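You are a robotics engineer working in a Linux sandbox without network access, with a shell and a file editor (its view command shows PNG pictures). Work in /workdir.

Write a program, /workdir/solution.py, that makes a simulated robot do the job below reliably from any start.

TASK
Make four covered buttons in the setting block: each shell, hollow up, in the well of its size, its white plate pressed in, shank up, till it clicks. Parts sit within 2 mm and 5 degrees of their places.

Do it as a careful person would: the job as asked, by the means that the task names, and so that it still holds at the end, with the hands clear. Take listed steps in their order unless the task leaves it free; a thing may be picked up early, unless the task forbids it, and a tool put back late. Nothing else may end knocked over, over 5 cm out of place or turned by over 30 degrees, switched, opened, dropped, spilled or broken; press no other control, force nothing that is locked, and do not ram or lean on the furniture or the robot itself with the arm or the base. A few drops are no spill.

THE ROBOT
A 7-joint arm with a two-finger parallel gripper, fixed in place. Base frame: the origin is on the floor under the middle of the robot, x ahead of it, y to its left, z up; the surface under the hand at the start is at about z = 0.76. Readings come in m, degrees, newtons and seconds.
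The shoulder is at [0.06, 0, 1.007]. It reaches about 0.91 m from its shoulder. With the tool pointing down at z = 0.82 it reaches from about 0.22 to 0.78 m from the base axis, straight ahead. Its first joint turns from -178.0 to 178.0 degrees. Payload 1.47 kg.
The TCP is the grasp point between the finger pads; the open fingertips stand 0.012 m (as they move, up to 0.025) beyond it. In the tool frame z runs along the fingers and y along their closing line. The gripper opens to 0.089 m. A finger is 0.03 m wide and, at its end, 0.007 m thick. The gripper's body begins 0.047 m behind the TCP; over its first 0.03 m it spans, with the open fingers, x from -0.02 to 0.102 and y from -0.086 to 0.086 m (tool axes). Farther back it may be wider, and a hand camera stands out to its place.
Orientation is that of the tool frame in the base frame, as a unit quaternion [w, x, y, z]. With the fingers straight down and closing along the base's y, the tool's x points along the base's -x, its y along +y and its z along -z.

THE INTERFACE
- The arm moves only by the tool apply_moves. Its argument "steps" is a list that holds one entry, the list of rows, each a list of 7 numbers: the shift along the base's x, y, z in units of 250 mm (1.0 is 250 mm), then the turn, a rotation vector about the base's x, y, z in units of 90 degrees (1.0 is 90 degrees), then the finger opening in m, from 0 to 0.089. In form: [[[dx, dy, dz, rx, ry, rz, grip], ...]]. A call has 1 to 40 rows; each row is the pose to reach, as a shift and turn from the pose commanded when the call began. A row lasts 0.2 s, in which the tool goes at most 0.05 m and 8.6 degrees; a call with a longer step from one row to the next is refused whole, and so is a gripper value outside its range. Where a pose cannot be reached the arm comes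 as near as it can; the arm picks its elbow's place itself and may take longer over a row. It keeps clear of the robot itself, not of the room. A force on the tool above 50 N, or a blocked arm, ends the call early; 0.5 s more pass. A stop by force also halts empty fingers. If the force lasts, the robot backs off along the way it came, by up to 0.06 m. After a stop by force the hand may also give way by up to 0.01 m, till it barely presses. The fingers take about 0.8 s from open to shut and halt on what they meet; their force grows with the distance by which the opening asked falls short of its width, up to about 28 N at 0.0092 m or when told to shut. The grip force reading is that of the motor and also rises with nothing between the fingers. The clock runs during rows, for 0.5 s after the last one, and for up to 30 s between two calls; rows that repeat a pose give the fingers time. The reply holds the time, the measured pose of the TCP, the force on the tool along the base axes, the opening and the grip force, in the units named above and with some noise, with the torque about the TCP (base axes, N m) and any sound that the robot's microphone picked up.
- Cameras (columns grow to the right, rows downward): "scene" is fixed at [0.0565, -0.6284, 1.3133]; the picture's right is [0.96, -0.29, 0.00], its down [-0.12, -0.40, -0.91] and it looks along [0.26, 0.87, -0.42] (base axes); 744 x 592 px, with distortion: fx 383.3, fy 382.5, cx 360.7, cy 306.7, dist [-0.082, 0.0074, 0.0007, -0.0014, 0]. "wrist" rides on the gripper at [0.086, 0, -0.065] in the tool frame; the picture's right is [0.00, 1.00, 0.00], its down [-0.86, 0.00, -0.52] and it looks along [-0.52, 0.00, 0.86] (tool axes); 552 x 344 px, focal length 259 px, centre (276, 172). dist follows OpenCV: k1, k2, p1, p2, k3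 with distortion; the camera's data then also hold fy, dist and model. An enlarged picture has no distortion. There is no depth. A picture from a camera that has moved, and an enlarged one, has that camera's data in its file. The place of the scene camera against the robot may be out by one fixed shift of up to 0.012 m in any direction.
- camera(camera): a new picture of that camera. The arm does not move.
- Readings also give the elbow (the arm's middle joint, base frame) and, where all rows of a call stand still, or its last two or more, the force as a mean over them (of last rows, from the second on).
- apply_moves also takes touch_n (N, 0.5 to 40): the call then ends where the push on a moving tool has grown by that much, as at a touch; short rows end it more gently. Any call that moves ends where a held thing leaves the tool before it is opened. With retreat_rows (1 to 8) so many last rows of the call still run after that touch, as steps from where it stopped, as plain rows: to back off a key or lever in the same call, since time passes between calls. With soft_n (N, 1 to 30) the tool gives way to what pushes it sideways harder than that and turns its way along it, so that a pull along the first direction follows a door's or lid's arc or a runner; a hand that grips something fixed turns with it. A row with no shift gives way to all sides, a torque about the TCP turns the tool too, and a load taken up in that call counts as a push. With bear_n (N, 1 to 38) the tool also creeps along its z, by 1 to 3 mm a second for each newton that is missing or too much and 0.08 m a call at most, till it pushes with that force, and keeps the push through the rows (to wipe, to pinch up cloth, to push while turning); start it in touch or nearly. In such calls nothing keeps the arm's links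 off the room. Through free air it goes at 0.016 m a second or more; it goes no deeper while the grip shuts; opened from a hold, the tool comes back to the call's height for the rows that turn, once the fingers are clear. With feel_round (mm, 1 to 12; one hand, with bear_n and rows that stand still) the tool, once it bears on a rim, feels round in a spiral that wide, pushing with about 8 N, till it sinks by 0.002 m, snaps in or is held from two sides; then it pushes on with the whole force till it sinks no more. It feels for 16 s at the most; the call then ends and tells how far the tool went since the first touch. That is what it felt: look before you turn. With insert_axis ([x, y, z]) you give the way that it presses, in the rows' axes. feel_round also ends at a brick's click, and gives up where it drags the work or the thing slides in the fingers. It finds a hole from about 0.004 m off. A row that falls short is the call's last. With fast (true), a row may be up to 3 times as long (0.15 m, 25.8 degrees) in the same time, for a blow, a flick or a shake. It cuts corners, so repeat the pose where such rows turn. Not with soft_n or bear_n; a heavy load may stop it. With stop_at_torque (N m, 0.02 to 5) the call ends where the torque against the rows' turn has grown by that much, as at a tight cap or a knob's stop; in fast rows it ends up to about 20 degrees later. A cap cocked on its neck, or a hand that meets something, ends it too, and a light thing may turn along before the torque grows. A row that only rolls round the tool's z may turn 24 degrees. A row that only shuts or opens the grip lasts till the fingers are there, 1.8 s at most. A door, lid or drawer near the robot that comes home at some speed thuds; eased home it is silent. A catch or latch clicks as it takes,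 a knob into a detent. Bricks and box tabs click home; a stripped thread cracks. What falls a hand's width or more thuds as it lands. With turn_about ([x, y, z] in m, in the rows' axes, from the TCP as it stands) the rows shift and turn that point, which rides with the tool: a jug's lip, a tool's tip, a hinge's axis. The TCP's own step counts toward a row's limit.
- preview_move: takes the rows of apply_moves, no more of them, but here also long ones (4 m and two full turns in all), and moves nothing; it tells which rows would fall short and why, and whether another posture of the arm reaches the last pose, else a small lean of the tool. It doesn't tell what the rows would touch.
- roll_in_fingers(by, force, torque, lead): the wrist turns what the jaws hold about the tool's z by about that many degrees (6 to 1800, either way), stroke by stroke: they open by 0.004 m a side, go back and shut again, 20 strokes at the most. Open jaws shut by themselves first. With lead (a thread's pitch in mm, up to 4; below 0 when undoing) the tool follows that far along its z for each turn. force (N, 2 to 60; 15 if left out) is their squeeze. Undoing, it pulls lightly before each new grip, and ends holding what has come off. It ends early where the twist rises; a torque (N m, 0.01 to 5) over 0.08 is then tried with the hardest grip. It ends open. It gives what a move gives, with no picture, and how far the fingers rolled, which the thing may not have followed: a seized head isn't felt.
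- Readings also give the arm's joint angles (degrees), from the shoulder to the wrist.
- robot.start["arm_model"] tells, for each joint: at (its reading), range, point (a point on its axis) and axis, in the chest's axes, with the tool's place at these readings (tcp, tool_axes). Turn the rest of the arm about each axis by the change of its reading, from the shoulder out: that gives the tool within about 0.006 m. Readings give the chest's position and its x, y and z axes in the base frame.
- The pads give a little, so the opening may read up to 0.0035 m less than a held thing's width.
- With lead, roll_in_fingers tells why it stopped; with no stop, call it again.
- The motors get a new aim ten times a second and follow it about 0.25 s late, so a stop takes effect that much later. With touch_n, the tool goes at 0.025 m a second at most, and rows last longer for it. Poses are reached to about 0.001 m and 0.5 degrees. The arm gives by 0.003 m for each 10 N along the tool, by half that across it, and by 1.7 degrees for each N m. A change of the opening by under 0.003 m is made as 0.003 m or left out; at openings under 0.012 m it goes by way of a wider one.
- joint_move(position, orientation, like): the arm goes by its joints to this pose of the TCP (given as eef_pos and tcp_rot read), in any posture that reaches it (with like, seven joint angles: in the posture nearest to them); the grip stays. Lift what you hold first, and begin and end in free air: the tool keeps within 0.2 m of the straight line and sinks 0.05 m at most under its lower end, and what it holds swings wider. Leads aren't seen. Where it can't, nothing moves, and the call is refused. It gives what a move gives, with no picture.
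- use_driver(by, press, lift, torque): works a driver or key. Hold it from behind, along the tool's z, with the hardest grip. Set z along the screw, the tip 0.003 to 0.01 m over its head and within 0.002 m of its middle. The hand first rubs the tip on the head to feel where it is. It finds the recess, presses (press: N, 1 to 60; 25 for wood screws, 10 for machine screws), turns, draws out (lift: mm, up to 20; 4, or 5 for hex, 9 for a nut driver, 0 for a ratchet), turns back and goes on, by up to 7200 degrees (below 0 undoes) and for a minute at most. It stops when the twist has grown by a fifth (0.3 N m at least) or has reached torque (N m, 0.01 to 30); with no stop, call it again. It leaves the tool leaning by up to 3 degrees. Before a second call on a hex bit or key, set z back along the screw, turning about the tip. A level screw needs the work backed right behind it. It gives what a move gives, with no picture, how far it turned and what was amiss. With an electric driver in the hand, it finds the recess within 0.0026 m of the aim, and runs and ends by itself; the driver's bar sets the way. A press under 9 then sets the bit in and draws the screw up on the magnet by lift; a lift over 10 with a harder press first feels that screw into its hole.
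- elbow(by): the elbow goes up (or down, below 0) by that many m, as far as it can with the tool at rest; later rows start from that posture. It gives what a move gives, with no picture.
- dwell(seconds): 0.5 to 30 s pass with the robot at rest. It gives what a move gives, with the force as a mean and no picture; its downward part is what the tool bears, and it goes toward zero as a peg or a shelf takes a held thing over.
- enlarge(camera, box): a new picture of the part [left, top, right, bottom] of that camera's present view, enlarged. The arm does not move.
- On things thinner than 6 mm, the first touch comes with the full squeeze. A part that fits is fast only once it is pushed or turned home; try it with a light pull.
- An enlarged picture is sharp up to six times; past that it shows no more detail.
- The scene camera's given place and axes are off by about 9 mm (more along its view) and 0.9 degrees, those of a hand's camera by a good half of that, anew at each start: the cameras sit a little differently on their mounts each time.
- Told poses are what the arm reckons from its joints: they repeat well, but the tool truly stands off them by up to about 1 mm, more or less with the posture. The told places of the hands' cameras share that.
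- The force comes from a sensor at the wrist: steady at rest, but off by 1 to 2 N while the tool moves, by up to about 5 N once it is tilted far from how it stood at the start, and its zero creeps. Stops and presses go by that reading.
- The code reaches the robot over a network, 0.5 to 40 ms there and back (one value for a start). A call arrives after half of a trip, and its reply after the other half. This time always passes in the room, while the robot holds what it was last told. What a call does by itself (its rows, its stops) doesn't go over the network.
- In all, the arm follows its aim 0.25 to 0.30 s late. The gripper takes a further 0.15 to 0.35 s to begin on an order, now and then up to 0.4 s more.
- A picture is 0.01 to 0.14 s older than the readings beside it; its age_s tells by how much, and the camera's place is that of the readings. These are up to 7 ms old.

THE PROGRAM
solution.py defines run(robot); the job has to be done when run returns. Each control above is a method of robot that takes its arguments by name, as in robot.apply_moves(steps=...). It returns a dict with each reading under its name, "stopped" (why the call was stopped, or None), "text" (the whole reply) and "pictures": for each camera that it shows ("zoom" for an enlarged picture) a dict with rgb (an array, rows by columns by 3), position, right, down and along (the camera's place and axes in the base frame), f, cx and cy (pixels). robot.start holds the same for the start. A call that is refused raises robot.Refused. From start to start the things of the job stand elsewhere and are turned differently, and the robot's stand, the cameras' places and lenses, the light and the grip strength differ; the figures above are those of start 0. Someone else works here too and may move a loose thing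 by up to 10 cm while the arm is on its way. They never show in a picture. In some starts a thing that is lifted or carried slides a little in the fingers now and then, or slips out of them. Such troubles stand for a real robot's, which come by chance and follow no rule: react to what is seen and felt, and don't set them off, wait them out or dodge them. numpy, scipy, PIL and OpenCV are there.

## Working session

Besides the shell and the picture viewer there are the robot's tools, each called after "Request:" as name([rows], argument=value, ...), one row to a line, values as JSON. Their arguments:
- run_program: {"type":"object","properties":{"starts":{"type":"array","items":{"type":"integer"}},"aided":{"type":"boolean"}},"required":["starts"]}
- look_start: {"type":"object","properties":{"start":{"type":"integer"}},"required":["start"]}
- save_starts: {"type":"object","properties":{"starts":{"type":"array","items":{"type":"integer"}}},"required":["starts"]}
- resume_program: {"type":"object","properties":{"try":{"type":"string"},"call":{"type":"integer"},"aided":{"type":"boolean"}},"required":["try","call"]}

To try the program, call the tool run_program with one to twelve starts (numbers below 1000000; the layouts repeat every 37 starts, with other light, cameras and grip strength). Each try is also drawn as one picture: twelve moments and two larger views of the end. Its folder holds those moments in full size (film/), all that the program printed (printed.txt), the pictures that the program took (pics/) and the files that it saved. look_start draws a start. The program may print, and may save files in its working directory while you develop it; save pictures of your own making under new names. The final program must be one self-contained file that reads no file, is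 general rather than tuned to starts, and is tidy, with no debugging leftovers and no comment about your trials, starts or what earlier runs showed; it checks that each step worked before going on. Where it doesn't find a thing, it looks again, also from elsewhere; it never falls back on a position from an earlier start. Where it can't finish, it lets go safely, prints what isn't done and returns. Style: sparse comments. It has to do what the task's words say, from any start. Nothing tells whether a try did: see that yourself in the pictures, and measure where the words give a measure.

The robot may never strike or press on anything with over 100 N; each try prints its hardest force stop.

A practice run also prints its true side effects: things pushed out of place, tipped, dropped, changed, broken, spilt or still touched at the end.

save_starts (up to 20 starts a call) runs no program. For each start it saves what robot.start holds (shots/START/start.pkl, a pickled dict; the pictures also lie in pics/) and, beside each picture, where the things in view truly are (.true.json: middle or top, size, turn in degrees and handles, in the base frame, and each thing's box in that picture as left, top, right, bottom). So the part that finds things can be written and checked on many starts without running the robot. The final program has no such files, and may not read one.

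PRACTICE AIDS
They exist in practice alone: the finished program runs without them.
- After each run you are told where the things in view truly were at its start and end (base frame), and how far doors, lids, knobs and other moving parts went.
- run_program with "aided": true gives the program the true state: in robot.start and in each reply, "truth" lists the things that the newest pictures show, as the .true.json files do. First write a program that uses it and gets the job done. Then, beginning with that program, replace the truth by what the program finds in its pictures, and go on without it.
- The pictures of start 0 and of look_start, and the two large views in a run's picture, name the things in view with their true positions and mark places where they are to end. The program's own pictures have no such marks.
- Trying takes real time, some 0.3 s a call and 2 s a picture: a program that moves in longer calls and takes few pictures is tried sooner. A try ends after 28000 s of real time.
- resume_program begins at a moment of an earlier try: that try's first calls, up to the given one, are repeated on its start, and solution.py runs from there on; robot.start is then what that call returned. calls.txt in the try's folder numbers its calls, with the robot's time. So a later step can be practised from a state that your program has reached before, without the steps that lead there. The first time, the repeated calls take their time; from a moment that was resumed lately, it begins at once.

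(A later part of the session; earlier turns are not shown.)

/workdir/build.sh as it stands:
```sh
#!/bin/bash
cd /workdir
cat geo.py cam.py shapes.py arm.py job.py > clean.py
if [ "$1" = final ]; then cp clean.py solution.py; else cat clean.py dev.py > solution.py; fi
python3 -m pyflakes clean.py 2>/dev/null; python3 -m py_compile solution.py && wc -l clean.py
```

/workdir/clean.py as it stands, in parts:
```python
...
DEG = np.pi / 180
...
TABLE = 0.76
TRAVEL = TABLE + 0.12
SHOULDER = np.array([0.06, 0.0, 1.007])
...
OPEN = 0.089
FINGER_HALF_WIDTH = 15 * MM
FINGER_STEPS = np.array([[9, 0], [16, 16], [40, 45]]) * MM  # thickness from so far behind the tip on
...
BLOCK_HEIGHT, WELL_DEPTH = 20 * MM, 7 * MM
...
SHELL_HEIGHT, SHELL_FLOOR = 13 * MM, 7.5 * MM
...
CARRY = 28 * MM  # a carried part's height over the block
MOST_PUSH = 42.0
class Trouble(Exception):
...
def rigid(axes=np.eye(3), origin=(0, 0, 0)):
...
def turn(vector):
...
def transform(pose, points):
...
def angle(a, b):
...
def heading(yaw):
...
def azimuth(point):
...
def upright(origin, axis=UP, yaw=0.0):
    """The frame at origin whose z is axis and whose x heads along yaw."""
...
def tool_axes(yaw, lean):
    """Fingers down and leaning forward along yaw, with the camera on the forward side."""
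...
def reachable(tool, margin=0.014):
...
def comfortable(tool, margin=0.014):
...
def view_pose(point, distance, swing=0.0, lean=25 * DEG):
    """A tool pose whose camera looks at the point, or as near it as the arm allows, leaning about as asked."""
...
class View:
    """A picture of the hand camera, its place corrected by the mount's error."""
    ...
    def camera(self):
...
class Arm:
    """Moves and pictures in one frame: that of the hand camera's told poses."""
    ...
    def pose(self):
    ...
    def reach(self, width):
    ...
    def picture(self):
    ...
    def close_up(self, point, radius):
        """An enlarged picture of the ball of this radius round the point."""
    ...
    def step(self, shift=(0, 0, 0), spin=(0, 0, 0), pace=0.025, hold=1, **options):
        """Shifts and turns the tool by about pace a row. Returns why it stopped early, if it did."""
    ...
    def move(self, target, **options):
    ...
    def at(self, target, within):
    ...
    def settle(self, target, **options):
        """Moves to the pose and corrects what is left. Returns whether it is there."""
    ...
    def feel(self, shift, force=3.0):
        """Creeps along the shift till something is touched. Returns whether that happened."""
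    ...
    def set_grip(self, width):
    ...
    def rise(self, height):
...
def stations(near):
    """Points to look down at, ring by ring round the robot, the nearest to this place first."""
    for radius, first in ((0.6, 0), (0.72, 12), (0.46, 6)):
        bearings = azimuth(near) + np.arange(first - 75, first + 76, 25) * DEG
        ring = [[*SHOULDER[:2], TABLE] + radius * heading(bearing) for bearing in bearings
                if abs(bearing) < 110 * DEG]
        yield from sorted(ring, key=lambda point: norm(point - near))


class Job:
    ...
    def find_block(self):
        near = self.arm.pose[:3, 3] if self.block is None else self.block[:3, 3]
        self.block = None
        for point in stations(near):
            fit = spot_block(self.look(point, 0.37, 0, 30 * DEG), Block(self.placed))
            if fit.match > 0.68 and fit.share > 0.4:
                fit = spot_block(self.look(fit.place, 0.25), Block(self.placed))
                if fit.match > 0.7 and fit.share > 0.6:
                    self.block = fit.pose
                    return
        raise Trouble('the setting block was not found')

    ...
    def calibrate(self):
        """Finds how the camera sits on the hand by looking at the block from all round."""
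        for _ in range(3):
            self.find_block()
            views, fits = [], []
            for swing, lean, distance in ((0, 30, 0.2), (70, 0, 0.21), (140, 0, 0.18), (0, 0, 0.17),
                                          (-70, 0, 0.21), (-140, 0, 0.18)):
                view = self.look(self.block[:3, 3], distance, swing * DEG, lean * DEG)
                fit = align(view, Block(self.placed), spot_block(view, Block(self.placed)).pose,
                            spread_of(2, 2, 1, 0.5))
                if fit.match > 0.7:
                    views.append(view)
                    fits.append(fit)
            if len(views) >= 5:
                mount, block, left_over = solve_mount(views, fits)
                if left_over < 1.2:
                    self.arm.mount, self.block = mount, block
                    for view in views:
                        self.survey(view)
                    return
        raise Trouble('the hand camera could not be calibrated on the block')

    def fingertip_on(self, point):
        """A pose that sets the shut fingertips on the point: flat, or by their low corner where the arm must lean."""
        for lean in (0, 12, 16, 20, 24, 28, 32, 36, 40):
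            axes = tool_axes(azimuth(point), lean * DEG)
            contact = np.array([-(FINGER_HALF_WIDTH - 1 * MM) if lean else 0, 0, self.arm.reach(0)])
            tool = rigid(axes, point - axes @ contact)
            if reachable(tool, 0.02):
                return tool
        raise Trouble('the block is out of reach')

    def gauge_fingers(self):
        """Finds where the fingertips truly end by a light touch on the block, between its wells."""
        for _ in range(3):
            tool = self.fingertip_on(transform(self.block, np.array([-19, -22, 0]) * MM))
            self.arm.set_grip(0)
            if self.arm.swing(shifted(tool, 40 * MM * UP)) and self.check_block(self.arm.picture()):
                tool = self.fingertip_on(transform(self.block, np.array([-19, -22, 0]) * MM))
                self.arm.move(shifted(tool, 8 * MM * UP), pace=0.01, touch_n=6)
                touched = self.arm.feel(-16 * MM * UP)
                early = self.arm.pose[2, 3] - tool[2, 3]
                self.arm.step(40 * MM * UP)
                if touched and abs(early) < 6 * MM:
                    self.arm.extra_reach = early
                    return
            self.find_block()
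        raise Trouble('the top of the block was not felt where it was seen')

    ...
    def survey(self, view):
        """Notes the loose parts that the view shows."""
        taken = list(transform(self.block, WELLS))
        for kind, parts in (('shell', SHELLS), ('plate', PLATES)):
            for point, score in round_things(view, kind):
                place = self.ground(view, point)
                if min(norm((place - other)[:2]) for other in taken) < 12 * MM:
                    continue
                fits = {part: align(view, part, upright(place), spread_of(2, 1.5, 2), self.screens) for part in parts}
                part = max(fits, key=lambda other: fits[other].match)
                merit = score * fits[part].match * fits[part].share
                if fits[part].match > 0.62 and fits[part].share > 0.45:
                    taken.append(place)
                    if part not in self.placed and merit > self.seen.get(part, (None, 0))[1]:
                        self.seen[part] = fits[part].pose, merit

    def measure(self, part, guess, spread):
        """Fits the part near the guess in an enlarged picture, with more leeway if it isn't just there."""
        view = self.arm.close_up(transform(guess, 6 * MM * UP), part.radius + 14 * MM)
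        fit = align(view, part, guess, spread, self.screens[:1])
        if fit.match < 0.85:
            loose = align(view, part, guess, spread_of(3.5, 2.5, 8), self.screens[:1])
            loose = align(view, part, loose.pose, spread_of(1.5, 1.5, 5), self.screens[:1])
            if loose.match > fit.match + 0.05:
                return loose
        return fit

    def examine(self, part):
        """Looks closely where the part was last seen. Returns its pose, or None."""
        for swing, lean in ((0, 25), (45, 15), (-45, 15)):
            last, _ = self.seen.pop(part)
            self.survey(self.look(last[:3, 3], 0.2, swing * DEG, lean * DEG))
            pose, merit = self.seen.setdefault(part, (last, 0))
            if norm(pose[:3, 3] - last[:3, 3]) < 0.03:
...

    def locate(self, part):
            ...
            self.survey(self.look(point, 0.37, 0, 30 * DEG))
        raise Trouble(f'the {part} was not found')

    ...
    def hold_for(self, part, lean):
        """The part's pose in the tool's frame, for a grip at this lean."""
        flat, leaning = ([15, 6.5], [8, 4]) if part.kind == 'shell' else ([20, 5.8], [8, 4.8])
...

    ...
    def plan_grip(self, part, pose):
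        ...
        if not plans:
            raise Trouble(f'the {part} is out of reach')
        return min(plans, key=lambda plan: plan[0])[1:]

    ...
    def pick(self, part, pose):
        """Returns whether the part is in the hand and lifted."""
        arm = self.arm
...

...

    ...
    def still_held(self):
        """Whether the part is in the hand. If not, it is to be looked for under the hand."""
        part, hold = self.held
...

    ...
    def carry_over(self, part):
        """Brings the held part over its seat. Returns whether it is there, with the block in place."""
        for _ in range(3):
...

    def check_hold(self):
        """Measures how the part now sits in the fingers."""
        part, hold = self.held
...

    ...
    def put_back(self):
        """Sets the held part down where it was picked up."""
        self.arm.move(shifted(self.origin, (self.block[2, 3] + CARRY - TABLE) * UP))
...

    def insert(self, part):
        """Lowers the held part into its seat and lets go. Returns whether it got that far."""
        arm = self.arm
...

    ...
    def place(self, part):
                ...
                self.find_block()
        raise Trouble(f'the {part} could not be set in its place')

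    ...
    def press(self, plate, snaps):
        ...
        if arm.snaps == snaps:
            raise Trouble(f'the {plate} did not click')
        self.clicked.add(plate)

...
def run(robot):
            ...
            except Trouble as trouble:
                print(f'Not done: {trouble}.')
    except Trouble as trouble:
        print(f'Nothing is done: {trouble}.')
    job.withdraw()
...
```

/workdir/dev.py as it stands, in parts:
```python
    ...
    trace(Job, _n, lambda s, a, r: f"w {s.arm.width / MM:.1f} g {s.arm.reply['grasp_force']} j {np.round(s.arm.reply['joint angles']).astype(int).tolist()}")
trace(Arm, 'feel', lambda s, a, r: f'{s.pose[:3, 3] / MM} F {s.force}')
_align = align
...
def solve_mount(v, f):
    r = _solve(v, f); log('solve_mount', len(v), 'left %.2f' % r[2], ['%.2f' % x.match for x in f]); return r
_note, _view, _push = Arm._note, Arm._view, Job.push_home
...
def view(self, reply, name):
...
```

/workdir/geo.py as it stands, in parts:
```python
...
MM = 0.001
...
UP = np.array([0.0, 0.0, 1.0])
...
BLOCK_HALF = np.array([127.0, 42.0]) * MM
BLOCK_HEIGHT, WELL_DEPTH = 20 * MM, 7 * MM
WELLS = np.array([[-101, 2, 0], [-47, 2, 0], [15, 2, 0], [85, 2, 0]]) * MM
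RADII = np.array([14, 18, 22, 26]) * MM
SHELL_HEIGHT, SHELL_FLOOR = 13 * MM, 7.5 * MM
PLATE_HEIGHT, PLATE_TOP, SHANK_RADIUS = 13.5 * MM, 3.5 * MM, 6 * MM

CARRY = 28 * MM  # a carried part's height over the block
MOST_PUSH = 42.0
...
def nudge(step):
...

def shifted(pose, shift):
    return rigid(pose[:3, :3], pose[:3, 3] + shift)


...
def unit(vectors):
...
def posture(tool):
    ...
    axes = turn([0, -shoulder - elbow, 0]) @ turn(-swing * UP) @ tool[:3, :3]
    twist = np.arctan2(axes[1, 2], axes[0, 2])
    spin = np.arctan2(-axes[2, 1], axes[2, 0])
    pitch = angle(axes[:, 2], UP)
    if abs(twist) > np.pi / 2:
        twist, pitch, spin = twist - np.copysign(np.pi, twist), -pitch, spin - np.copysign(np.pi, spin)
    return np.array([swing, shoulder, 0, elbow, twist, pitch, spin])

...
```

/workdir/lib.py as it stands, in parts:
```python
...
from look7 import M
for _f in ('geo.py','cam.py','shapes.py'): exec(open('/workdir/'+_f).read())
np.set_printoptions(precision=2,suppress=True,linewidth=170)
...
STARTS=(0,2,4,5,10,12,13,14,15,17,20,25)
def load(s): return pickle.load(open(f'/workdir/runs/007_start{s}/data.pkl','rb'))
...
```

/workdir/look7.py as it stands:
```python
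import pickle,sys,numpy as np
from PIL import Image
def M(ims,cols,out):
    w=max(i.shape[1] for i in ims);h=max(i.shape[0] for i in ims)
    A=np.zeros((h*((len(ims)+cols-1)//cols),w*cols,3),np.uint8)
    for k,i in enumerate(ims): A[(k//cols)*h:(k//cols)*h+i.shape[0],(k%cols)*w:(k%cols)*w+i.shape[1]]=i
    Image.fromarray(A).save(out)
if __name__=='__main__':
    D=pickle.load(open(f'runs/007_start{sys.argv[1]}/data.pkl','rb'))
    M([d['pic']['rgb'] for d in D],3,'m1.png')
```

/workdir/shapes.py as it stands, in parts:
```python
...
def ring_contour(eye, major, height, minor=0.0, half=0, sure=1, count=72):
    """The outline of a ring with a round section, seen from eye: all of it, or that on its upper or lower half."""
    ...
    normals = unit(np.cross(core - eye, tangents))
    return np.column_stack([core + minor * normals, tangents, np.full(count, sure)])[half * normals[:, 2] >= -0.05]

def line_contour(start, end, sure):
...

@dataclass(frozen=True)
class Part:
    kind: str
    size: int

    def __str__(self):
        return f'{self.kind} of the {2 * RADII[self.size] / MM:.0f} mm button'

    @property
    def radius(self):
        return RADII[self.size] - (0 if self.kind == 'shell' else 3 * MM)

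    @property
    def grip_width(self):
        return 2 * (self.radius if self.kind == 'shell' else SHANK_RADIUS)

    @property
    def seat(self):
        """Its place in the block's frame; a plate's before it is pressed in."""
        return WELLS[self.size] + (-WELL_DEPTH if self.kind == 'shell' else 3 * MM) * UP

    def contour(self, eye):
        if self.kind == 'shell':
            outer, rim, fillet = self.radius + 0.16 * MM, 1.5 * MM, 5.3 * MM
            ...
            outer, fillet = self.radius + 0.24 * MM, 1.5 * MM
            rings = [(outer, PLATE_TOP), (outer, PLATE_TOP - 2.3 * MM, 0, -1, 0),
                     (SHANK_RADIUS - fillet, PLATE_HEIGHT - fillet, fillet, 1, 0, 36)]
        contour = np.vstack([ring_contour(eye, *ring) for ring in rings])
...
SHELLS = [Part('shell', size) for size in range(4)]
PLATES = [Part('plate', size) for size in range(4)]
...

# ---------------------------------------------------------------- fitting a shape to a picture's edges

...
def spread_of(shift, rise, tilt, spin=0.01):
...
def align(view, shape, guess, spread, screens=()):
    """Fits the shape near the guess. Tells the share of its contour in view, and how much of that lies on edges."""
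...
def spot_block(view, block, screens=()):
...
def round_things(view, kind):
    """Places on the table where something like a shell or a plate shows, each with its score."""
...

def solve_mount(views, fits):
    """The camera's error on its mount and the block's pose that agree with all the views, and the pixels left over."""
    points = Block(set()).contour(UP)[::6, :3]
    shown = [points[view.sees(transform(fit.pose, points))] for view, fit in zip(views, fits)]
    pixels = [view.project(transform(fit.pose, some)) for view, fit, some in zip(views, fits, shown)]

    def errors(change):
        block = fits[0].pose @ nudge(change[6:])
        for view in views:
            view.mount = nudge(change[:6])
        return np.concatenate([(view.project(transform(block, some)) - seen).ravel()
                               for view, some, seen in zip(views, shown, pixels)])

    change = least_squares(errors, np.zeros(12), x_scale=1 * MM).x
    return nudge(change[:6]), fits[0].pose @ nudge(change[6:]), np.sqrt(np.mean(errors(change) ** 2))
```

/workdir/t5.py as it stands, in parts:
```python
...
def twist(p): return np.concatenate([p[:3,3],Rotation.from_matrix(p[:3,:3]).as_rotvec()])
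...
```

View /workdir/m1.png

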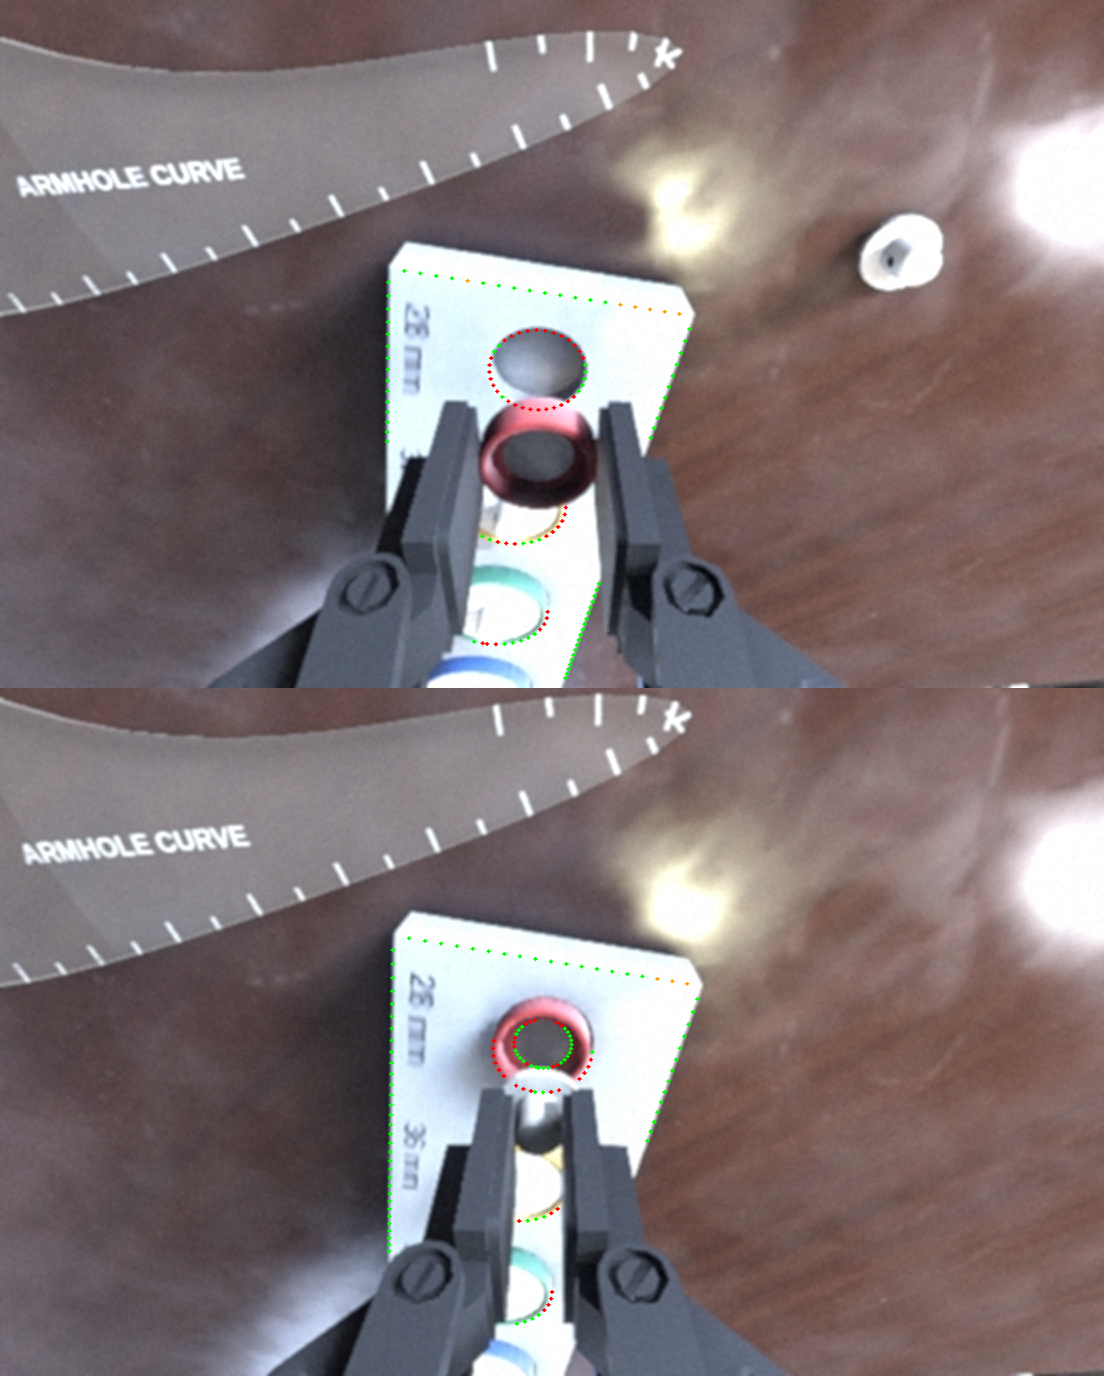

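```bash
cd /workdir && python3 - <<'E'
s=open('shapes.py').read()
s=s.replace('''            rings = [(outer, PLATE_TOP), (outer, PLATE_TOP - 2.3 * MM, 0, -1, 0),
                     (SHANK_RADIUS - fillet, PLATE_HEIGHT - fillet, fillet, 1, 0, 36)]''','''            rings = [(outer, PLATE_TOP, 0, 1), (outer, PLATE_TOP, 0, -1, 0), (outer, PLATE_TOP - 2.3 * MM, 0, -1),
                     (SHANK_RADIUS - fillet, PLATE_HEIGHT - fillet, fillet, 1, 0, 36)]''')
s=s.replace("[half * normals[:, 2] >= -0.05]","[half * normals[:, 2] >= 0]")
a=s.index("    @property\n    def seat"); b=s.index("    def contour(self, eye):\n        if self.kind")
s=s[:a]+s[b:]
a=s.index("@dataclass\nclass Block"); b=s.index("# ---------------------------------------------------------------- fitting")
s=s[:a]+'''@dataclass
class Block:
    empty_wells: list

    def contour(self, eye):
        corners = np.array([[1, 1, 0], [-1, 1, 0], [-1, -1, 0], [1, -1, 0]]) * [*BLOCK_HALF, 0]
        pieces = [ring_contour(eye - WELLS[size], RADII[size] + 0.3 * MM, 0, count=36) + [*WELLS[size], 0, 0, 0, 0]
                  for size in self.empty_wells]
        for start, end in zip(corners, np.roll(corners, -1, 0)):
            to_eye = eye - (start + end) / 2
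            side_seen = BLOCK_HEIGHT * (to_eye @ unit(np.cross(end - start, UP))) / (to_eye @ to_eye)
            if side_seen < 0:
                pieces.append(line_contour(start, end, 1))
            elif side_seen > 0.015:
                pieces += [line_contour(start - drop * UP, end - drop * UP, 0) for drop in (0, BLOCK_HEIGHT)]
        return np.vstack(pieces)


'''+s[b:]
a=s.index("def solve_mount")
s=s[:a]+'''def solve_mount(views, fits):
    """The camera's error on its mount and the block's pose that agree with all the views, and the worst misfit."""
    sights = [inv(view.camera) @ fit.pose for view, fit in zip(views, fits)]

    def misfits(change):
        block, mount = fits[0].pose @ nudge(change[6:]), nudge(change[:6])
        return np.array([twist(inv(block) @ view.told @ mount @ sight) for view, sight in zip(views, sights)])

    def errors(change):
        return np.append(misfits(change) / spread_of(0.3, 0.4, 0.2, 0.07), change[:6] / spread_of(8, 8, 0.4, 0.4))

    change = least_squares(errors, np.zeros(12), x_scale=1 * MM, loss='soft_l1').x
    return nudge(change[:6]), fits[0].pose @ nudge(change[6:]), norm(misfits(change)[:, :3], axis=1).max()
'''
open('shapes.py','w').write(s)
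g=open('geo.py').read()
g=g.replace('''def shifted(''','''def twist(pose):
    return np.append(pose[:3, 3], Rotation.from_matrix(pose[:3, :3]).as_rotvec())


def shifted(''')
g=g.replace("    twist = np.arctan2(axes[1, 2], axes[0, 2])","    roll = np.arctan2(axes[1, 2], axes[0, 2])").replace("abs(twist) > np.pi / 2","abs(roll) > np.pi / 2").replace("twist, pitch, spin = twist - np.copysign(np.pi, twist)","roll, pitch, spin = roll - np.copysign(np.pi, roll)").replace("elbow, twist, pitch","elbow, roll, pitch")
g=g.replace("SHANK_RADIUS = 13.5 * MM, 3.5 * MM, 6 * MM\n","SHANK_RADIUS = 13.5 * MM, 3.5 * MM, 6 * MM\nPLATE_LOOSE, PLATE_HOME = 9.7 * MM, 8.3 * MM  # a plate's height in its shell\n")
open('geo.py','w').write(g)
E
cat > t10.py <<'E'
from lib import *
B=Block(range(4))
for s in STARTS:
    D=load(s); V=[View(d['pic'],np.eye(4),d['width']) for d in D[5:]]
    F=[align(v,B,spot_block(v,B).pose,spread_of(2,2,1,.5)) for v in V]
    m,b,l=solve_mount(V,F); t={t['name']:t for t in D[6]['truth']}['setting block']
    print(s,np.array([f.match for f in F]),twist(m)/spread_of(1,1,1,1),round(l/MM,2),(b[:3,3]-t['centre'])/MM)
E
python3 t10.py
```

```text
0 [0.94 0.98 0.94 0.99 0.94 0.92] [-1.49  4.55  8.17  0.55 -0.13  0.17] 0.56 [ 0.61 -1.05 11.34]
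2 [0.95 0.98 1.   0.98 0.99 0.98] [-0.78 -6.48  2.9   0.1  -0.3  -0.27] 0.39 [-1.19 -0.23 10.49]
4 [0.94 0.96 0.97 0.98 0.94 0.93] [ 2.25  4.7   4.48  0.17 -0.07  0.03] 0.31 [0.34 0.76 9.51]
5 [0.99 0.98 0.99 0.98 0.99 0.95] [-0.57  0.83 -3.87 -0.11 -0.01 -0.1 ] 0.45 [-0.36  1.28 10.75]
10 [0.95 0.95 0.99 1.   0.94 0.95] [-0.27  3.1   5.55  0.02  0.35  0.01] 0.52 [ 1.94 -0.46  9.71]
12 [0.93 0.99 0.99 0.99 0.99 0.94] [ 2.78  0.28  3.76  0.01 -0.19 -0.17] 0.64 [-0.53  0.23  9.37]
13 [0.94 0.89 0.95 0.99 0.92 0.94] [ 1.45  2.41 -4.51 -0.08 -0.54 -0.2 ] 0.3 [ 0.55 -0.34  9.57]
14 [0.93 0.93 0.93 0.99 0.92 0.94] [ 4.91  0.42  9.41  0.32  0.16 -0.  ] 0.43 [-0.95 -0.7   9.43]
15 [0.93 0.97 0.95 0.99 1.   0.99] [-0.03  4.34  2.61  0.42 -0.1  -0.08] 0.29 [ 0.98 -0.03 10.58]
17 [0.9  0.91 0.93 0.96 0.9  0.87] [ 7.35  1.06  0.75 -0.38  0.07  0.15] 1.09 [ 0.73 -0.11 10.28]
20 [0.93 0.97 0.97 0.98 0.95 0.91] [  3.85  -0.01 -15.82   0.41  -0.11  -0.18] 0.64 [-0.13 -0.51 10.62]
25 [0.95 0.96 0.98 0.99 0.97 0.93] [-3.23 -1.02 -2.95  0.07  0.17  0.06] 0.65 [-0.57 -1.23 11.44]
```

```bash
cd /workdir && cat > job.py <<'E'


# ---------------------------------------------------------------- the job

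def stations(near):
    """Points to look down at, ring by ring round the robot, the nearest to this place first."""
    for radius, offset in ((0.6, 0), (0.72, 12), (0.46, 6)):
        bearings = azimuth(near) + np.arange(offset - 100, offset + 101, 25) * DEG
        ring = [[*SHOULDER[:2], TABLE] + radius * heading(bearing) for bearing in bearings if abs(bearing) < 100 * DEG]
        yield from sorted(ring, key=lambda point: norm(point - near))


def gripping_pose(pose, yaw, hold):
    """The tool pose that takes a part lying at this pose; it follows only a clear tilt."""
    axis = pose[:3, 2] if angle(pose[:3, 2], UP) > 5 * DEG else UP
    return upright(pose[:3, 3], axis, yaw) @ inv(hold)


class Job:
    def __init__(self, robot):
        self.arm = Arm(robot)
        self.block = None
        self.seen = {}      # loose part: its pose and how sure that is
        self.placed = {}    # seated part: its place in the block's frame
        self.held = None    # the part in the hand and its pose in the tool's frame
        self.origin = None  # the tool's pose when it took that part

    def look(self, point, distance, swing=0.0, lean=25 * DEG):
        self.arm.swing(view_pose(point, distance, swing, lean))
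        return self.arm.picture()

    def screens(self, part=None):
        """What else hides this part, or the block, in a picture."""
        screens = []
        if part:
            screens.append((self.block, [[*-BLOCK_HALF, -BLOCK_HEIGHT], [*BLOCK_HALF, -1.5 * MM]]))
        if part in PLATES and SHELLS[part.size] in self.placed:
            wide = RADII[part.size]
            screens.append((self.seat(part), [[-wide, -wide, -PLATE_LOOSE], [wide, wide, 1.7 * MM]]))
        if self.held and self.held[0] != part:
            wide = self.held[0].radius
            screens.append((self.arm.pose @ self.held[1], [[-wide, -wide, 2 * MM], [wide, wide, 11 * MM]]))
        return screens

    # -- the block

    @property
    def block_shape(self):
        return Block([shell.size for shell in SHELLS if shell not in self.placed])

    def seat(self, part, yaw=0.0):
        """Where a shell belongs in the block, or a plate in its shell before it is pressed."""
        if part.kind == 'shell':
            place = WELLS[part.size] - WELL_DEPTH * UP
        else:
            place = [*self.placed[SHELLS[part.size]][:2], PLATE_LOOSE - WELL_DEPTH]
        return upright(transform(self.block, np.array(place)), self.block[:3, 2], yaw)

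    def find_block(self):
        last = self.block
        near = self.arm.pose[:3, 3] + [0.3, 0, 0] if last is None else last[:3, 3]
        for point in stations(near):
            fit = spot_block(self.look(point, 0.37, 0, 30 * DEG), self.block_shape)
            if fit.match > 0.68 and fit.share > 0.4:
                fit = spot_block(self.look(fit.place, 0.25), self.block_shape)
                if fit.match > 0.72 and fit.share > 0.6:
                    turned_round = self.placed and fit.pose[:3, 0] @ last[:3, 0] < 0
                    self.block = fit.pose @ rigid(turn(np.pi * UP)) if turned_round else fit.pose
                    return
        raise Trouble('the setting block was not found')

    def check_block(self):
        """Corrects the block's pose from a new picture. Returns whether it is still about where it was."""
        fit = align(self.arm.picture(), self.block_shape, self.block, spread_of(1, 0.5, 0.15, 0.4), self.screens())
        if fit.match > 0.6:
            self.block = fit.pose
        return fit.match > 0.6

    def calibrate(self):
        """Finds how the camera sits on the hand by looking at the block from all round."""
        for _ in range(3):
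            self.find_block()
            views, fits = [], []
            for swing, lean, distance in ((0, 30, 0.2), (70, 0, 0.21), (140, 0, 0.18), (0, 0, 0.17),
                                          (-70, 0, 0.21), (-140, 0, 0.18)):
                view = self.look(self.block[:3, 3], distance, swing * DEG, lean * DEG)
                fit = align(view, self.block_shape, spot_block(view, self.block_shape).pose, spread_of(2, 2, 1, 0.5))
                if fit.match > 0.72:
                    views.append(view)
                    fits.append(fit)
            if len(views) >= 5:
                mount, block, misfit = solve_mount(views, fits)
                if misfit < 2.5 * MM:
                    self.arm.mount, self.block = mount, block
                    for view in views:
                        view.mount = mount
                        self.survey(view)
                    return
        raise Trouble('the hand camera could not be calibrated on the block')

    def fingertips_on(self, spot):
        """A pose that sets the shut fingertips on this spot of the block's frame: flat, or by their low edge."""
        point = transform(self.block, spot)
        for lean in np.array([0, 12, 16, 20, 24, 28, 32, 36, 40]) * DEG:
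            axes = tool_axes(azimuth(point), lean)
            contact = np.array([1 * MM - FINGER_HALF_WIDTH if lean else 0, 0, self.arm.reach(0)])
            tool = rigid(axes, point - axes @ contact)
            if reachable(tool, 0.02):
                return tool
        raise Trouble('the block is out of reach')

    def touch(self, spot):
        """Lowers the shut fingers onto the spot. Returns how far above it they met something, or None."""
        self.arm.set_grip(0)
        if not (self.arm.swing(shifted(self.fingertips_on(spot), 40 * MM * UP)) and self.check_block()):
            self.find_block()
            return None
        tool = self.fingertips_on(spot)
        if self.arm.settle(shifted(tool, 7 * MM * UP), pace=0.008, touch_n=6) and self.arm.feel(-14 * MM * UP):
            return self.arm.pose[2, 3] - tool[2, 3]
        return None

    def gauge_fingers(self):
        """Finds where the fingertips truly end by a light touch on the block, between its wells."""
        for _ in range(3):
            early = self.touch(np.array([-19, -22, 0]) * MM)
            self.arm.step(40 * MM * UP)
            if early is not None:
                self.arm.extra_reach = early
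                return
        raise Trouble('the top of the block was not felt where it was seen')

    # -- finding parts

    def ground(self, eye, point):
        """Where a part stands that shows at this point over the table: on the block or on the table."""
        raised = eye + (point - eye) * (1 + (self.block[2, 3] - TABLE) / (point[2] - eye[2]))
        if (abs(transform(inv(self.block), raised)[:2]) < BLOCK_HALF).all():
            return np.array([*raised[:2], self.block[2, 3]])
        return np.array([*point[:2], TABLE + 0.5 * MM])

    def survey(self, view):
        """Notes the loose parts that the view shows."""
        taken = list(transform(self.block, WELLS))
        for kind, parts in (('shell', SHELLS), ('plate', PLATES)):
            for point, score in round_things(view, kind):
                place = self.ground(view.camera[:3, 3], point)
                if min(norm((place - other)[:2]) for other in taken) < 12 * MM:
                    continue
                part, fit = max(((part, align(view, part, upright(place), spread_of(2, 1.5, 2), self.screens(part)))
                                 for part in parts), key=lambda pair: pair[1].match)
                if fit.match > 0.62 and fit.share > 0.45:
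                    taken.append(place)
                    merit = score * fit.match * fit.share
                    if part not in self.placed and merit > self.seen.get(part, (None, 0))[1]:
                        self.seen[part] = fit.pose, merit

    def measure(self, part, guess, spread):
        """Fits the part near the guess in an enlarged picture, with more leeway if it isn't just there."""
        view = self.arm.close_up(transform(guess, 6 * MM * UP), part.radius + 14 * MM)
        fit = align(view, part, guess, spread, self.screens(part))
        if fit.match < 0.8:
            loose = align(view, part, guess, spread_of(3.5, 2.5, 8), self.screens(part))
            loose = align(view, part, loose.pose, spread_of(1.5, 1.5, 5), self.screens(part))
            if loose.match > fit.match + 0.15:
                return loose
        return fit

    def examine(self, part):
        """Looks closely where the part was last seen. Returns its pose, or None."""
        for swing, lean in ((0, 25), (45, 15), (-45, 15)):
            last, _ = self.seen.pop(part)
            self.survey(self.look(last[:3, 3], 0.2, swing * DEG, lean * DEG))
            pose, merit = self.seen.setdefault(part, (last, 0))
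            if norm(pose[:3, 3] - last[:3, 3]) < 0.03:
                fit = self.measure(part, pose, spread_of(1.5, 1.5, 3))
                if fit.match > 0.75 and fit.share > 0.5 and fit.place[2] > TABLE - 5 * MM:
                    self.seen[part] = fit.pose, 1.0
                    return fit.pose
                if not merit and fit.match < 0.5:
                    break
        del self.seen[part]
        return None

    def locate(self, part):
        near = self.seen[part][0][:3, 3] if part in self.seen else self.block[:3, 3]
        self.arm.set_grip(OPEN)
        for point in (near, *stations(near)):
            if part in self.seen:
                pose = self.examine(part)
                if pose is not None:
                    return pose
            self.survey(self.look(point, 0.37, 0, 30 * DEG))
        raise Trouble(f'the {part} was not found')

    # -- picking up

    def hold_for(self, part, lean):
        """The part's pose in the tool's frame, for a grip at this lean."""
        flat, leaning = ([15, 6.5], [8, 4]) if part.kind == 'shell' else ([20, 5.8], [8, 4.8])
        behind, height = (np.interp(lean, [0, 18 * DEG], pair) * MM for pair in zip(flat, leaning))
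        axes = tool_axes(0, lean)
        low_corner = [-FINGER_HALF_WIDTH, 0, self.arm.reach(part.grip_width)]
        return inv(rigid(axes, [-behind, 0, height] - axes @ low_corner))

    def clearance(self, part, tool, opening):
        """The least room between the open fingers and the block or another part."""
        tip = self.arm.reach(opening)
        points = transform(tool, np.array([
            [x, side * (opening / 2 + out * thick), tip - back] for thick, back in FINGER_STEPS[:2]
            for x in np.linspace(-1, 1, 7) * FINGER_HALF_WIDTH for side in (-1, 1) for out in (0, 0.5, 1)]))
        local = transform(inv(self.block), points)
        room = [np.maximum(norm(np.maximum(abs(local[:, :2]) - BLOCK_HALF, 0), axis=1), 2 * local[:, 2])]
        others = {other: pose for other, (pose, _) in self.seen.items() if other != part}
        others.update({other: self.seat(other) for other in self.placed if other.size != part.size})
        for other, pose in others.items():
            local = transform(inv(pose), points)
            room.append(np.maximum(norm(local[:, :2], axis=1) - other.radius, 2 * (local[:, 2] - PLATE_HEIGHT)))
        return np.min(room)

    def setting_pose(self, part, hold):
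        """The tool pose that sets a part so held on its seat, turned as little as the arm needs; or None."""
        for swing in sorted(np.arange(-120, 121, 15) * DEG, key=abs):
            tool = self.seat(part, azimuth(self.seat(part)[:3, 3]) + swing) @ inv(hold)
            if comfortable(tool) and comfortable(shifted(tool, 40 * MM * UP)):
                return tool
        return None

    def plan_grip(self, part, pose):
        """The yaw, hold and opening that leave the fingers room and let the arm reach both the part and its seat."""
        plans = []
        for lean in np.array([0, 10, 14, 18, 22, 26, 30, 34, 38]) * DEG:
            hold = self.hold_for(part, lean)
            if self.setting_pose(part, hold) is None:
                continue
            for swing in np.arange(-90, 91, 10) * DEG:
                yaw = azimuth(pose[:3, 3]) + swing
                tool = gripping_pose(pose, yaw, hold)
                if comfortable(tool) and comfortable(shifted(tool, 50 * MM * UP)):
                    for spare in (12 * MM, 6 * MM):
                        room = min(self.clearance(part, tool, part.grip_width + spare), 7 * MM)
                        cost = lean / DEG + 0.05 * abs(swing) / DEG - 6 * room / MM - 1.5 * spare / MM
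                        plans.append((cost, yaw, hold, part.grip_width + spare))
        if not plans:
            raise Trouble(f'the {part} is out of reach')
        return min(plans, key=lambda plan: plan[0])[1:]

    def holding(self, part):
        return abs(self.arm.width - part.grip_width) < 2.6 * MM

    def pick(self, part, pose):
        """Returns whether the part is in the hand and lifted."""
        arm = self.arm
        yaw, hold, opening = self.plan_grip(part, pose)
        arm.set_grip(opening)
        if not arm.swing(shifted(gripping_pose(pose, yaw, hold), 40 * MM * UP)):
            return False
        fit = self.measure(part, pose, spread_of(1, 0.5, 2))
        if fit.match < 0.6:
            return False
        tool = gripping_pose(fit.pose, yaw, hold)
        if not arm.settle(shifted(tool, 14 * MM * UP), pace=0.008, touch_n=6):
            return False
        if arm.feel(tool[:3, 3] - arm.pose[:3, 3]):
            arm.step(1 * MM * UP)
        if arm.pose[2, 3] > tool[2, 3] + 3.5 * MM:
            return False
        arm.set_grip(part.grip_width - (4 * MM if part.kind == 'shell' else 6 * MM))
        if not self.holding(part):
            arm.set_grip(opening)
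            return False
        self.origin = arm.pose
        hold = inv(arm.pose) @ tool @ hold
        hold[1, 3] = 0
        self.held = part, hold
        arm.step((self.block[2, 3] + CARRY - fit.place[2]) * UP, pace=0.012)
        return self.still_held()

    def still_held(self):
        """Whether the part is in the hand. If not, it is to be looked for under the hand."""
        part, hold = self.held
        if not self.holding(part):
            self.held = None
            under = np.array([*(self.arm.pose @ hold)[:2, 3], TABLE])
            self.seen[part] = upright(self.ground(under + UP, under)), 0
        return self.held is not None

    # -- setting down

    def carry_over(self, part):
        """Brings the held part over its seat. Returns whether it is there, with the block in place."""
        tool = self.setting_pose(part, self.held[1])
        if tool is None:
            return False
        above = shifted(tool, (self.block[2, 3] + CARRY - self.seat(part)[2, 3]) * UP)
        for _ in range(3):
            self.arm.move(above)
            if not self.still_held():
                return False
            if self.arm.at(above, 4 * MM):
                return self.check_block()
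        return False

    def check_hold(self):
        """Measures how the part now sits in the fingers."""
        part, hold = self.held
        tool = self.arm.pose
        fit = self.measure(part, tool @ hold, np.array([1.5 * MM, 0.5 * MM, 1.5 * MM, 0.5 * DEG, 3 * DEG, 1e-4]))
        if fit.match > 0.6:
            self.held = part, inv(tool) @ fit.pose

    def release(self):
        part, _ = self.held
        self.held = None
        self.arm.set_grip(part.grip_width + 8 * MM)
        self.arm.step(40 * MM * UP, pace=0.012)

    def put_back(self):
        """Sets the held part down where it was picked up."""
        self.arm.move(shifted(self.origin, (self.block[2, 3] + CARRY - TABLE) * UP))
        self.arm.move(shifted(self.origin, 10 * MM * UP), pace=0.01, touch_n=5)
        self.arm.feel(-12 * MM * UP)
        self.release()

    def insert(self, part):
        """Lowers the held part into its seat and lets go. Returns whether it got that far."""
        arm = self.arm
        if part.kind == 'plate':
            shell = SHELLS[part.size]
            fit = self.measure(shell, self.seat(shell), spread_of(1, 0.5, 1))
            if fit.match > 0.6:
                self.placed[shell] = transform(inv(self.block), fit.place)
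        self.check_hold()
        ahead = (arm.pose @ self.held[1])[:3, 0]
        tool = self.seat(part, np.arctan2(ahead[1], ahead[0])) @ inv(self.held[1])
        gap = (WELL_DEPTH if part.kind == 'shell' else SHELL_HEIGHT - PLATE_LOOSE) + 4 * MM
        arm.settle(shifted(tool, gap * UP), pace=0.008, touch_n=5)
        if not self.still_held():
            return False
        arm.feel(tool[:3, 3] - arm.pose[:3, 3] - 1 * MM * UP)
        self.release()
        return True

    def seated(self, part):
        """Looks whether the part sits in its seat. If it lies askew, it is to be picked up from there."""
        seat = self.seat(part)
        self.arm.set_grip(OPEN)
        fit = self.measure(part, seat, spread_of(1, 1, 3))
        off = transform(inv(seat), fit.place)
        if fit.match > 0.7 and norm(off[:2]) < 2 * MM and off[2] < 1.5 * MM and angle(fit.axis, seat[:3, 2]) < 5 * DEG:
            self.placed[part] = transform(inv(self.block), fit.place)
            self.seen.pop(part, None)
            return True
        self.placed.pop(part, None)
        self.seen[part] = fit.pose if fit.match > 0.6 else seat, 0
        return False

    def place(self, part):
        for _ in range(6):
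            if not self.pick(part, self.locate(part)):
                continue
            if self.carry_over(part):
                if self.insert(part) and self.seated(part):
                    return
            elif self.held:
                self.put_back()
                self.find_block()
        raise Trouble(f'the {part} could not be set in its place')

    # -- pressing

    def push_home(self):
        """Pushes down ever harder, giving way sideways, till a snap or the limit; then eases off the same way."""
        arm = self.arm
        snaps, zero = arm.snaps, arm.force
        force, gone, give = np.zeros(3), np.zeros(3), 0.3 * MM
        for _ in range(14):
            shift = np.array([*(0.3 * MM * force[:2]), -give * min(6, MOST_PUSH + 1 - force[2])])
            if arm.step(shift, pace=1 * MM, hold=2):
                return
            gone += shift
            gain = (arm.force - zero - force)[2]
            force = arm.force - zero
            give = np.clip(-shift[2] / max(gain, 1), 0.25 * MM, 0.5 * MM)
            if arm.snaps > snaps or force[2] > MOST_PUSH or norm(force[:2]) > 15:
                break
        arm.step(-gone, pace=2 * MM)

    def press(self, plate, snaps):
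        for _ in range(4):
            if self.arm.snaps > snaps:
                return
            if self.touch(np.array([*self.placed[plate][:2], PLATE_LOOSE + PLATE_HEIGHT - WELL_DEPTH])) is not None:
                self.push_home()
            self.arm.step(35 * MM * UP, pace=0.008)
        if self.arm.snaps == snaps:
            raise Trouble(f'the {plate} did not click')

    def make(self, size):
        self.place(SHELLS[size])
        snaps = self.arm.snaps
        self.place(PLATES[size])
        self.press(PLATES[size], snaps)
        if not self.seated(PLATES[size]):
            raise Trouble(f'the {PLATES[size]} clicked but is not seen in its place')

    def withdraw(self):
        if self.held:
            self.put_back()
        self.arm.rise(TRAVEL + 0.05)
        self.arm.set_grip(OPEN)


def run(robot):
    job, made = Job(robot), 0
    try:
        job.calibrate()
        job.gauge_fingers()
        for size in (3, 2, 1, 0):
            try:
                job.make(size)
                made += 1
            except Trouble as trouble:
                print(f'Not done: {trouble}.')
    except Trouble as trouble:
        print(f'Nothing is done: {trouble}.')
    job.withdraw()
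    print(f'{made} of 4 buttons are made.')
E
sed -i "s/'left %.2f' % r\[2\]/'misfit %.2f' % (r[2] * 1e3)/" dev.py
sed -i "s/^trace(Arm, 'feel'/trace(Job, 'touch')\ntrace(Arm, 'feel'/" dev.py
./build.sh
```

```text
1014 clean.py
```

Request:
run_program(starts=[13,5,0,14,20,10], aided=true)

```text
start 13: the program ran to its end; ended at 497 s after 376 calls; force stops 0; side effects: none; picture: runs/010_start13/film.png
truly, at the start (base frame, m): setting block middle [0.658, 0.405, 0.771], turned -131.0 degrees; red button shell middle [0.326, 0.515, 0.766], turned 9.0 degrees; yellow button shell middle [0.532, 0.464, 0.766], turned 114.0 degrees; green button shell middle [0.379, 0.346, 0.766], turned 53.0 degrees; blue button shell middle [0.449, 0.498, 0.766], turned -159.0 degrees; tiny button plate middle [0.64, 0.069, 0.767], turned 170.0 degrees; small button plate middle [0.703, 0.237, 0.767], turned -5.0 degrees; medium button plate middle [0.769, 0.046, 0.767], turned 177.0 degrees; large button plate middle [0.532, 0.253, 0.767], turned 78.0 degrees
truly, at the end (base frame, m): setting block middle [0.658, 0.406, 0.771], turned -131.0 degrees; red button shell middle [0.727, 0.48, 0.781], turned 22.0 degrees; yellow button shell middle [0.691, 0.439, 0.781], turned 104.0 degrees; green button shell middle [0.649, 0.393, 0.781], turned 58.0 degrees; blue button shell middle [0.604, 0.34, 0.78], turned -179.0 degrees; tiny button plate middle [0.727, 0.48, 0.79], turned -121.0 degrees; small button plate middle [0.691, 0.439, 0.789], turned 10.0 degrees; medium button plate middle [0.649, 0.393, 0.789], turned -146.0 degrees; large button plate middle [0.604, 0.34, 0.789], turned 81.0 degrees; french curve middle [0.695, 0.441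, 0.761], turned -49.0 degrees; set square middle [0.529, 0.673, 0.761], turned -41.0 degrees; measurement slip middle [0.622, 0.842, 0.76], its own corners [[0.621, 0.751, 0.76], [0.707, 0.811, 0.76], [0.622, 0.932, 0.76], [0.536, 0.872, 0.76]], 100% lying open
4 of 4 buttons are made.

start 5: the program ran to its end; ended at 452 s after 348 calls; force stops 0; side effects: none; picture: runs/010_start5/film.png
truly, at the start (base frame, m): setting block middle [0.471, 0.394, 0.77], turned 27.0 degrees; red button shell middle [0.378, 0.632, 0.766], turned -98.0 degrees; yellow button shell middle [0.368, 0.567, 0.766], turned -43.0 degrees; green button shell middle [0.472, 0.627, 0.769], turned -11.0 degrees; blue button shell middle [0.336, 0.482, 0.766], turned 36.0 degrees; tiny button plate middle [0.788, 0.265, 0.767], turned 9.0 degrees; small button plate middle [0.49, 0.22, 0.767], turned -153.0 degrees; medium button plate middle [0.629, 0.362, 0.767], turned -149.0 degrees; large button plate middle [0.607, 0.21, 0.767], turned 162.0 degrees; french curve middle [0.66, 0.476, 0.761], turned -49.0 degrees
truly, at the end (base frame, m): setting block middle [0.471, 0.394, 0.77], turned 27.0 degrees; red button shell middle [0.38, 0.351, 0.78], turned -112.0 degrees; yellow button shell middle [0.428, 0.374, 0.78], turned -60.0 degrees; green button shell middle [0.483, 0.403, 0.78], turned -25.0 degrees; blue button shell middle [0.546, 0.434, 0.78], turned 18.0 degrees; tiny button plate middle [0.38, 0.351, 0.788], turned -8.0 degrees; small button plate middle [0.428, 0.374, 0.788], turned -135.0 degrees; medium button plate middle [0.483, 0.403, 0.788], turned -138.0 degrees; large button plate middle [0.546, 0.434, 0.788], turned -178.0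 degrees; french curve middle [0.66, 0.476, 0.761], turned -49.0 degrees; set square middle [0.494, 0.709, 0.761], turned -41.0 degrees
4 of 4 buttons are made.

start 0: the program ran to its end; ended at 448 s after 343 calls; force stops 0; side effects: none; picture: runs/010_start0/film.png
truly, at the start (base frame, m): setting block middle [0.599, 0.327, 0.771], turned -21.0 degrees; red button shell middle [0.496, 0.219, 0.766], turned -10.0 degrees; yellow button shell middle [0.339, 0.436, 0.766], turned -133.0 degrees; green button shell middle [0.376, 0.342, 0.766], turned -125.0 degrees; blue button shell middle [0.549, 0.175, 0.766], turned 142.0 degrees; tiny button plate middle [0.624, 0.1, 0.767], turned -20.0 degrees; small button plate middle [0.818, 0.166, 0.767], turned 110.0 degrees; medium button plate middle [0.759, -0.003, 0.767], turned -108.0 degrees; large button plate middle [0.703, 0.059, 0.767], turned 127.0 degrees; set square middle [0.529, 0.602, 0.761], turned -41.0 degrees
truly, at the end (base frame, m): setting block middle [0.6, 0.328, 0.771], turned -20.0 degrees; red button shell middle [0.505, 0.364, 0.78], turned 3.0 degrees; yellow button shell middle [0.556, 0.346, 0.781], turned -155.0 degrees; green button shell middle [0.614, 0.325, 0.782], turned -143.0 degrees; blue button shell middle [0.679, 0.3, 0.782], turned 149.0 degrees; tiny button plate middle [0.505, 0.364, 0.789], turned 9.0 degrees; small button plate middle [0.556, 0.346, 0.789], turned 133.0 degrees; medium button plate middle [0.614, 0.325, 0.79], turned -77.0 degrees; large button plate middle [0.679, 0.3, 0.791], turned 148.0 degrees; french curve middle [0.695, 0.37, 0.761], turned -49.0 degrees; set square middle [0.529, 0.602, 0.761], turned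 -41.0 degrees
4 of 4 buttons are made.

start 14: the program ran to its end; ended at 497 s after 373 calls; force stops 0; side effects: none; picture: runs/010_start14/film.png
truly, at the start (base frame, m): setting block middle [0.607, 0.449, 0.771], turned -172.0 degrees; red button shell middle [0.372, 0.549, 0.766], turned 166.0 degrees; yellow button shell middle [0.471, 0.592, 0.766], turned -134.0 degrees; green button shell middle [0.31, 0.469, 0.766], turned -114.0 degrees; blue button shell middle [0.376, 0.414, 0.766], turned -21.0 degrees; tiny button plate middle [0.815, 0.101, 0.767], turned -104.0 degrees; small button plate middle [0.54, 0.279, 0.767], turned 43.0 degrees; medium button plate middle [0.624, 0.165, 0.767], turned 6.0 degrees; large button plate middle [0.718, 0.03, 0.767], turned -142.0 degrees
truly, at the end (base frame, m): setting block middle [0.607, 0.449, 0.771], turned -172.0 degrees; red button shell middle [0.707, 0.461, 0.783], turned 172.0 degrees; yellow button shell middle [0.653, 0.454, 0.782], turned -156.0 degrees; green button shell middle [0.592, 0.445, 0.781], turned -137.0 degrees; blue button shell middle [0.522, 0.435, 0.78], turned -30.0 degrees; tiny button plate middle [0.707, 0.461, 0.791], turned -76.0 degrees; small button plate middle [0.653, 0.454, 0.791], turned 51.0 degrees; medium button plate middle [0.591, 0.445, 0.79], turned 29.0 degrees; large button plate middle [0.522, 0.435, 0.789], turned -101.0 degrees; french curve middle [0.715, 0.438, 0.761], turned -46.0 degrees; set square middle [0.529, 0.673, 0.761], turned -41.0 degrees; measurement slip middle [0.622, 0.842, 0.76], its own corners [[0.621, 0.751, 0.76], [0.707, 0.811, 0.76], [0.622, 0.932, 0.76], [0.536, 0.872, 0.76]], 100% lying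 open
4 of 4 buttons are made.

start 20: the program ran to its end; ended at 457 s after 356 calls; force stops 0; side effects: none; picture: runs/010_start20/film.png
truly, at the start (base frame, m): setting block middle [0.404, 0.403, 0.771], turned 147.0 degrees; red button shell middle [0.278, 0.536, 0.766], turned 59.0 degrees; yellow button shell middle [0.376, 0.223, 0.766], turned 55.0 degrees; green button shell middle [0.244, 0.336, 0.766], turned 63.0 degrees; blue button shell middle [0.189, 0.443, 0.766], turned 4.0 degrees; tiny button plate middle [0.694, 0.064, 0.767], turned 147.0 degrees; small button plate middle [0.445, 0.148, 0.767], turned 42.0 degrees; medium button plate middle [0.615, 0.015, 0.767], turned 97.0 degrees; large button plate middle [0.577, 0.17, 0.767], turned -66.0 degrees
truly, at the end (base frame, m): setting block middle [0.405, 0.404, 0.771], turned 147.0 degrees; red button shell middle [0.489, 0.347, 0.782], turned 29.0 degrees; yellow button shell middle [0.443, 0.376, 0.781], turned 107.0 degrees; green button shell middle [0.391, 0.41, 0.781], turned 97.0 degrees; blue button shell middle [0.331, 0.447, 0.781], turned -12.0 degrees; tiny button plate middle [0.489, 0.347, 0.79], turned 178.0 degrees; small button plate middle [0.443, 0.376, 0.79], turned 64.0 degrees; medium button plate middle [0.391, 0.409, 0.79], turned 139.0 degrees; large button plate middle [0.331, 0.447, 0.789], turned -25.0 degrees; french curve middle [0.568, 0.378, 0.761], turned -53.0 degrees; set square middle [0.423, 0.638, 0.761], turned -41.0 degrees
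4 of 4 buttons are made.

start 10: the program ran to its end; ended at 484 s after 367 calls; force stops 0; side effects: none; picture: runs/010_start10/film.png
truly, at the start (base frame, m): setting block middle [0.551, 0.47, 0.77], turned 66.0 degrees; red button shell middle [0.413, 0.729, 0.766], turned -47.0 degrees; yellow button shell middle [0.241, 0.657, 0.766], turned 168.0 degrees; green button shell middle [0.487, 0.691, 0.766], turned -86.0 degrees; blue button shell middle [0.342, 0.571, 0.766], turned -38.0 degrees; tiny button plate middle [0.551, 0.309, 0.767], turned 122.0 degrees; small button plate middle [0.365, 0.498, 0.767], turned -26.0 degrees; medium button plate middle [0.785, 0.352, 0.767], turned 38.0 degrees; large button plate middle [0.666, 0.309, 0.767], turned 70.0 degrees
truly, at the end (base frame, m): setting block middle [0.551, 0.47, 0.77], turned 66.0 degrees; red button shell middle [0.508, 0.378, 0.78], turned -116.0 degrees; yellow button shell middle [0.531, 0.428, 0.78], turned 144.0 degrees; green button shell middle [0.555, 0.484, 0.78], turned -130.0 degrees; blue button shell middle [0.584, 0.548, 0.78], turned -56.0 degrees; tiny button plate middle [0.508, 0.378, 0.788], turned 100.0 degrees; small button plate middle [0.531, 0.428, 0.788], turned -41.0 degrees; medium button plate middle [0.555, 0.484, 0.788], turned 27.0 degrees; large button plate middle [0.584, 0.548, 0.788], turned 90.0 degrees; french curve middle [0.695, 0.582, 0.761], turned -49.0 degrees
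4 of 4 buttons are made.
```

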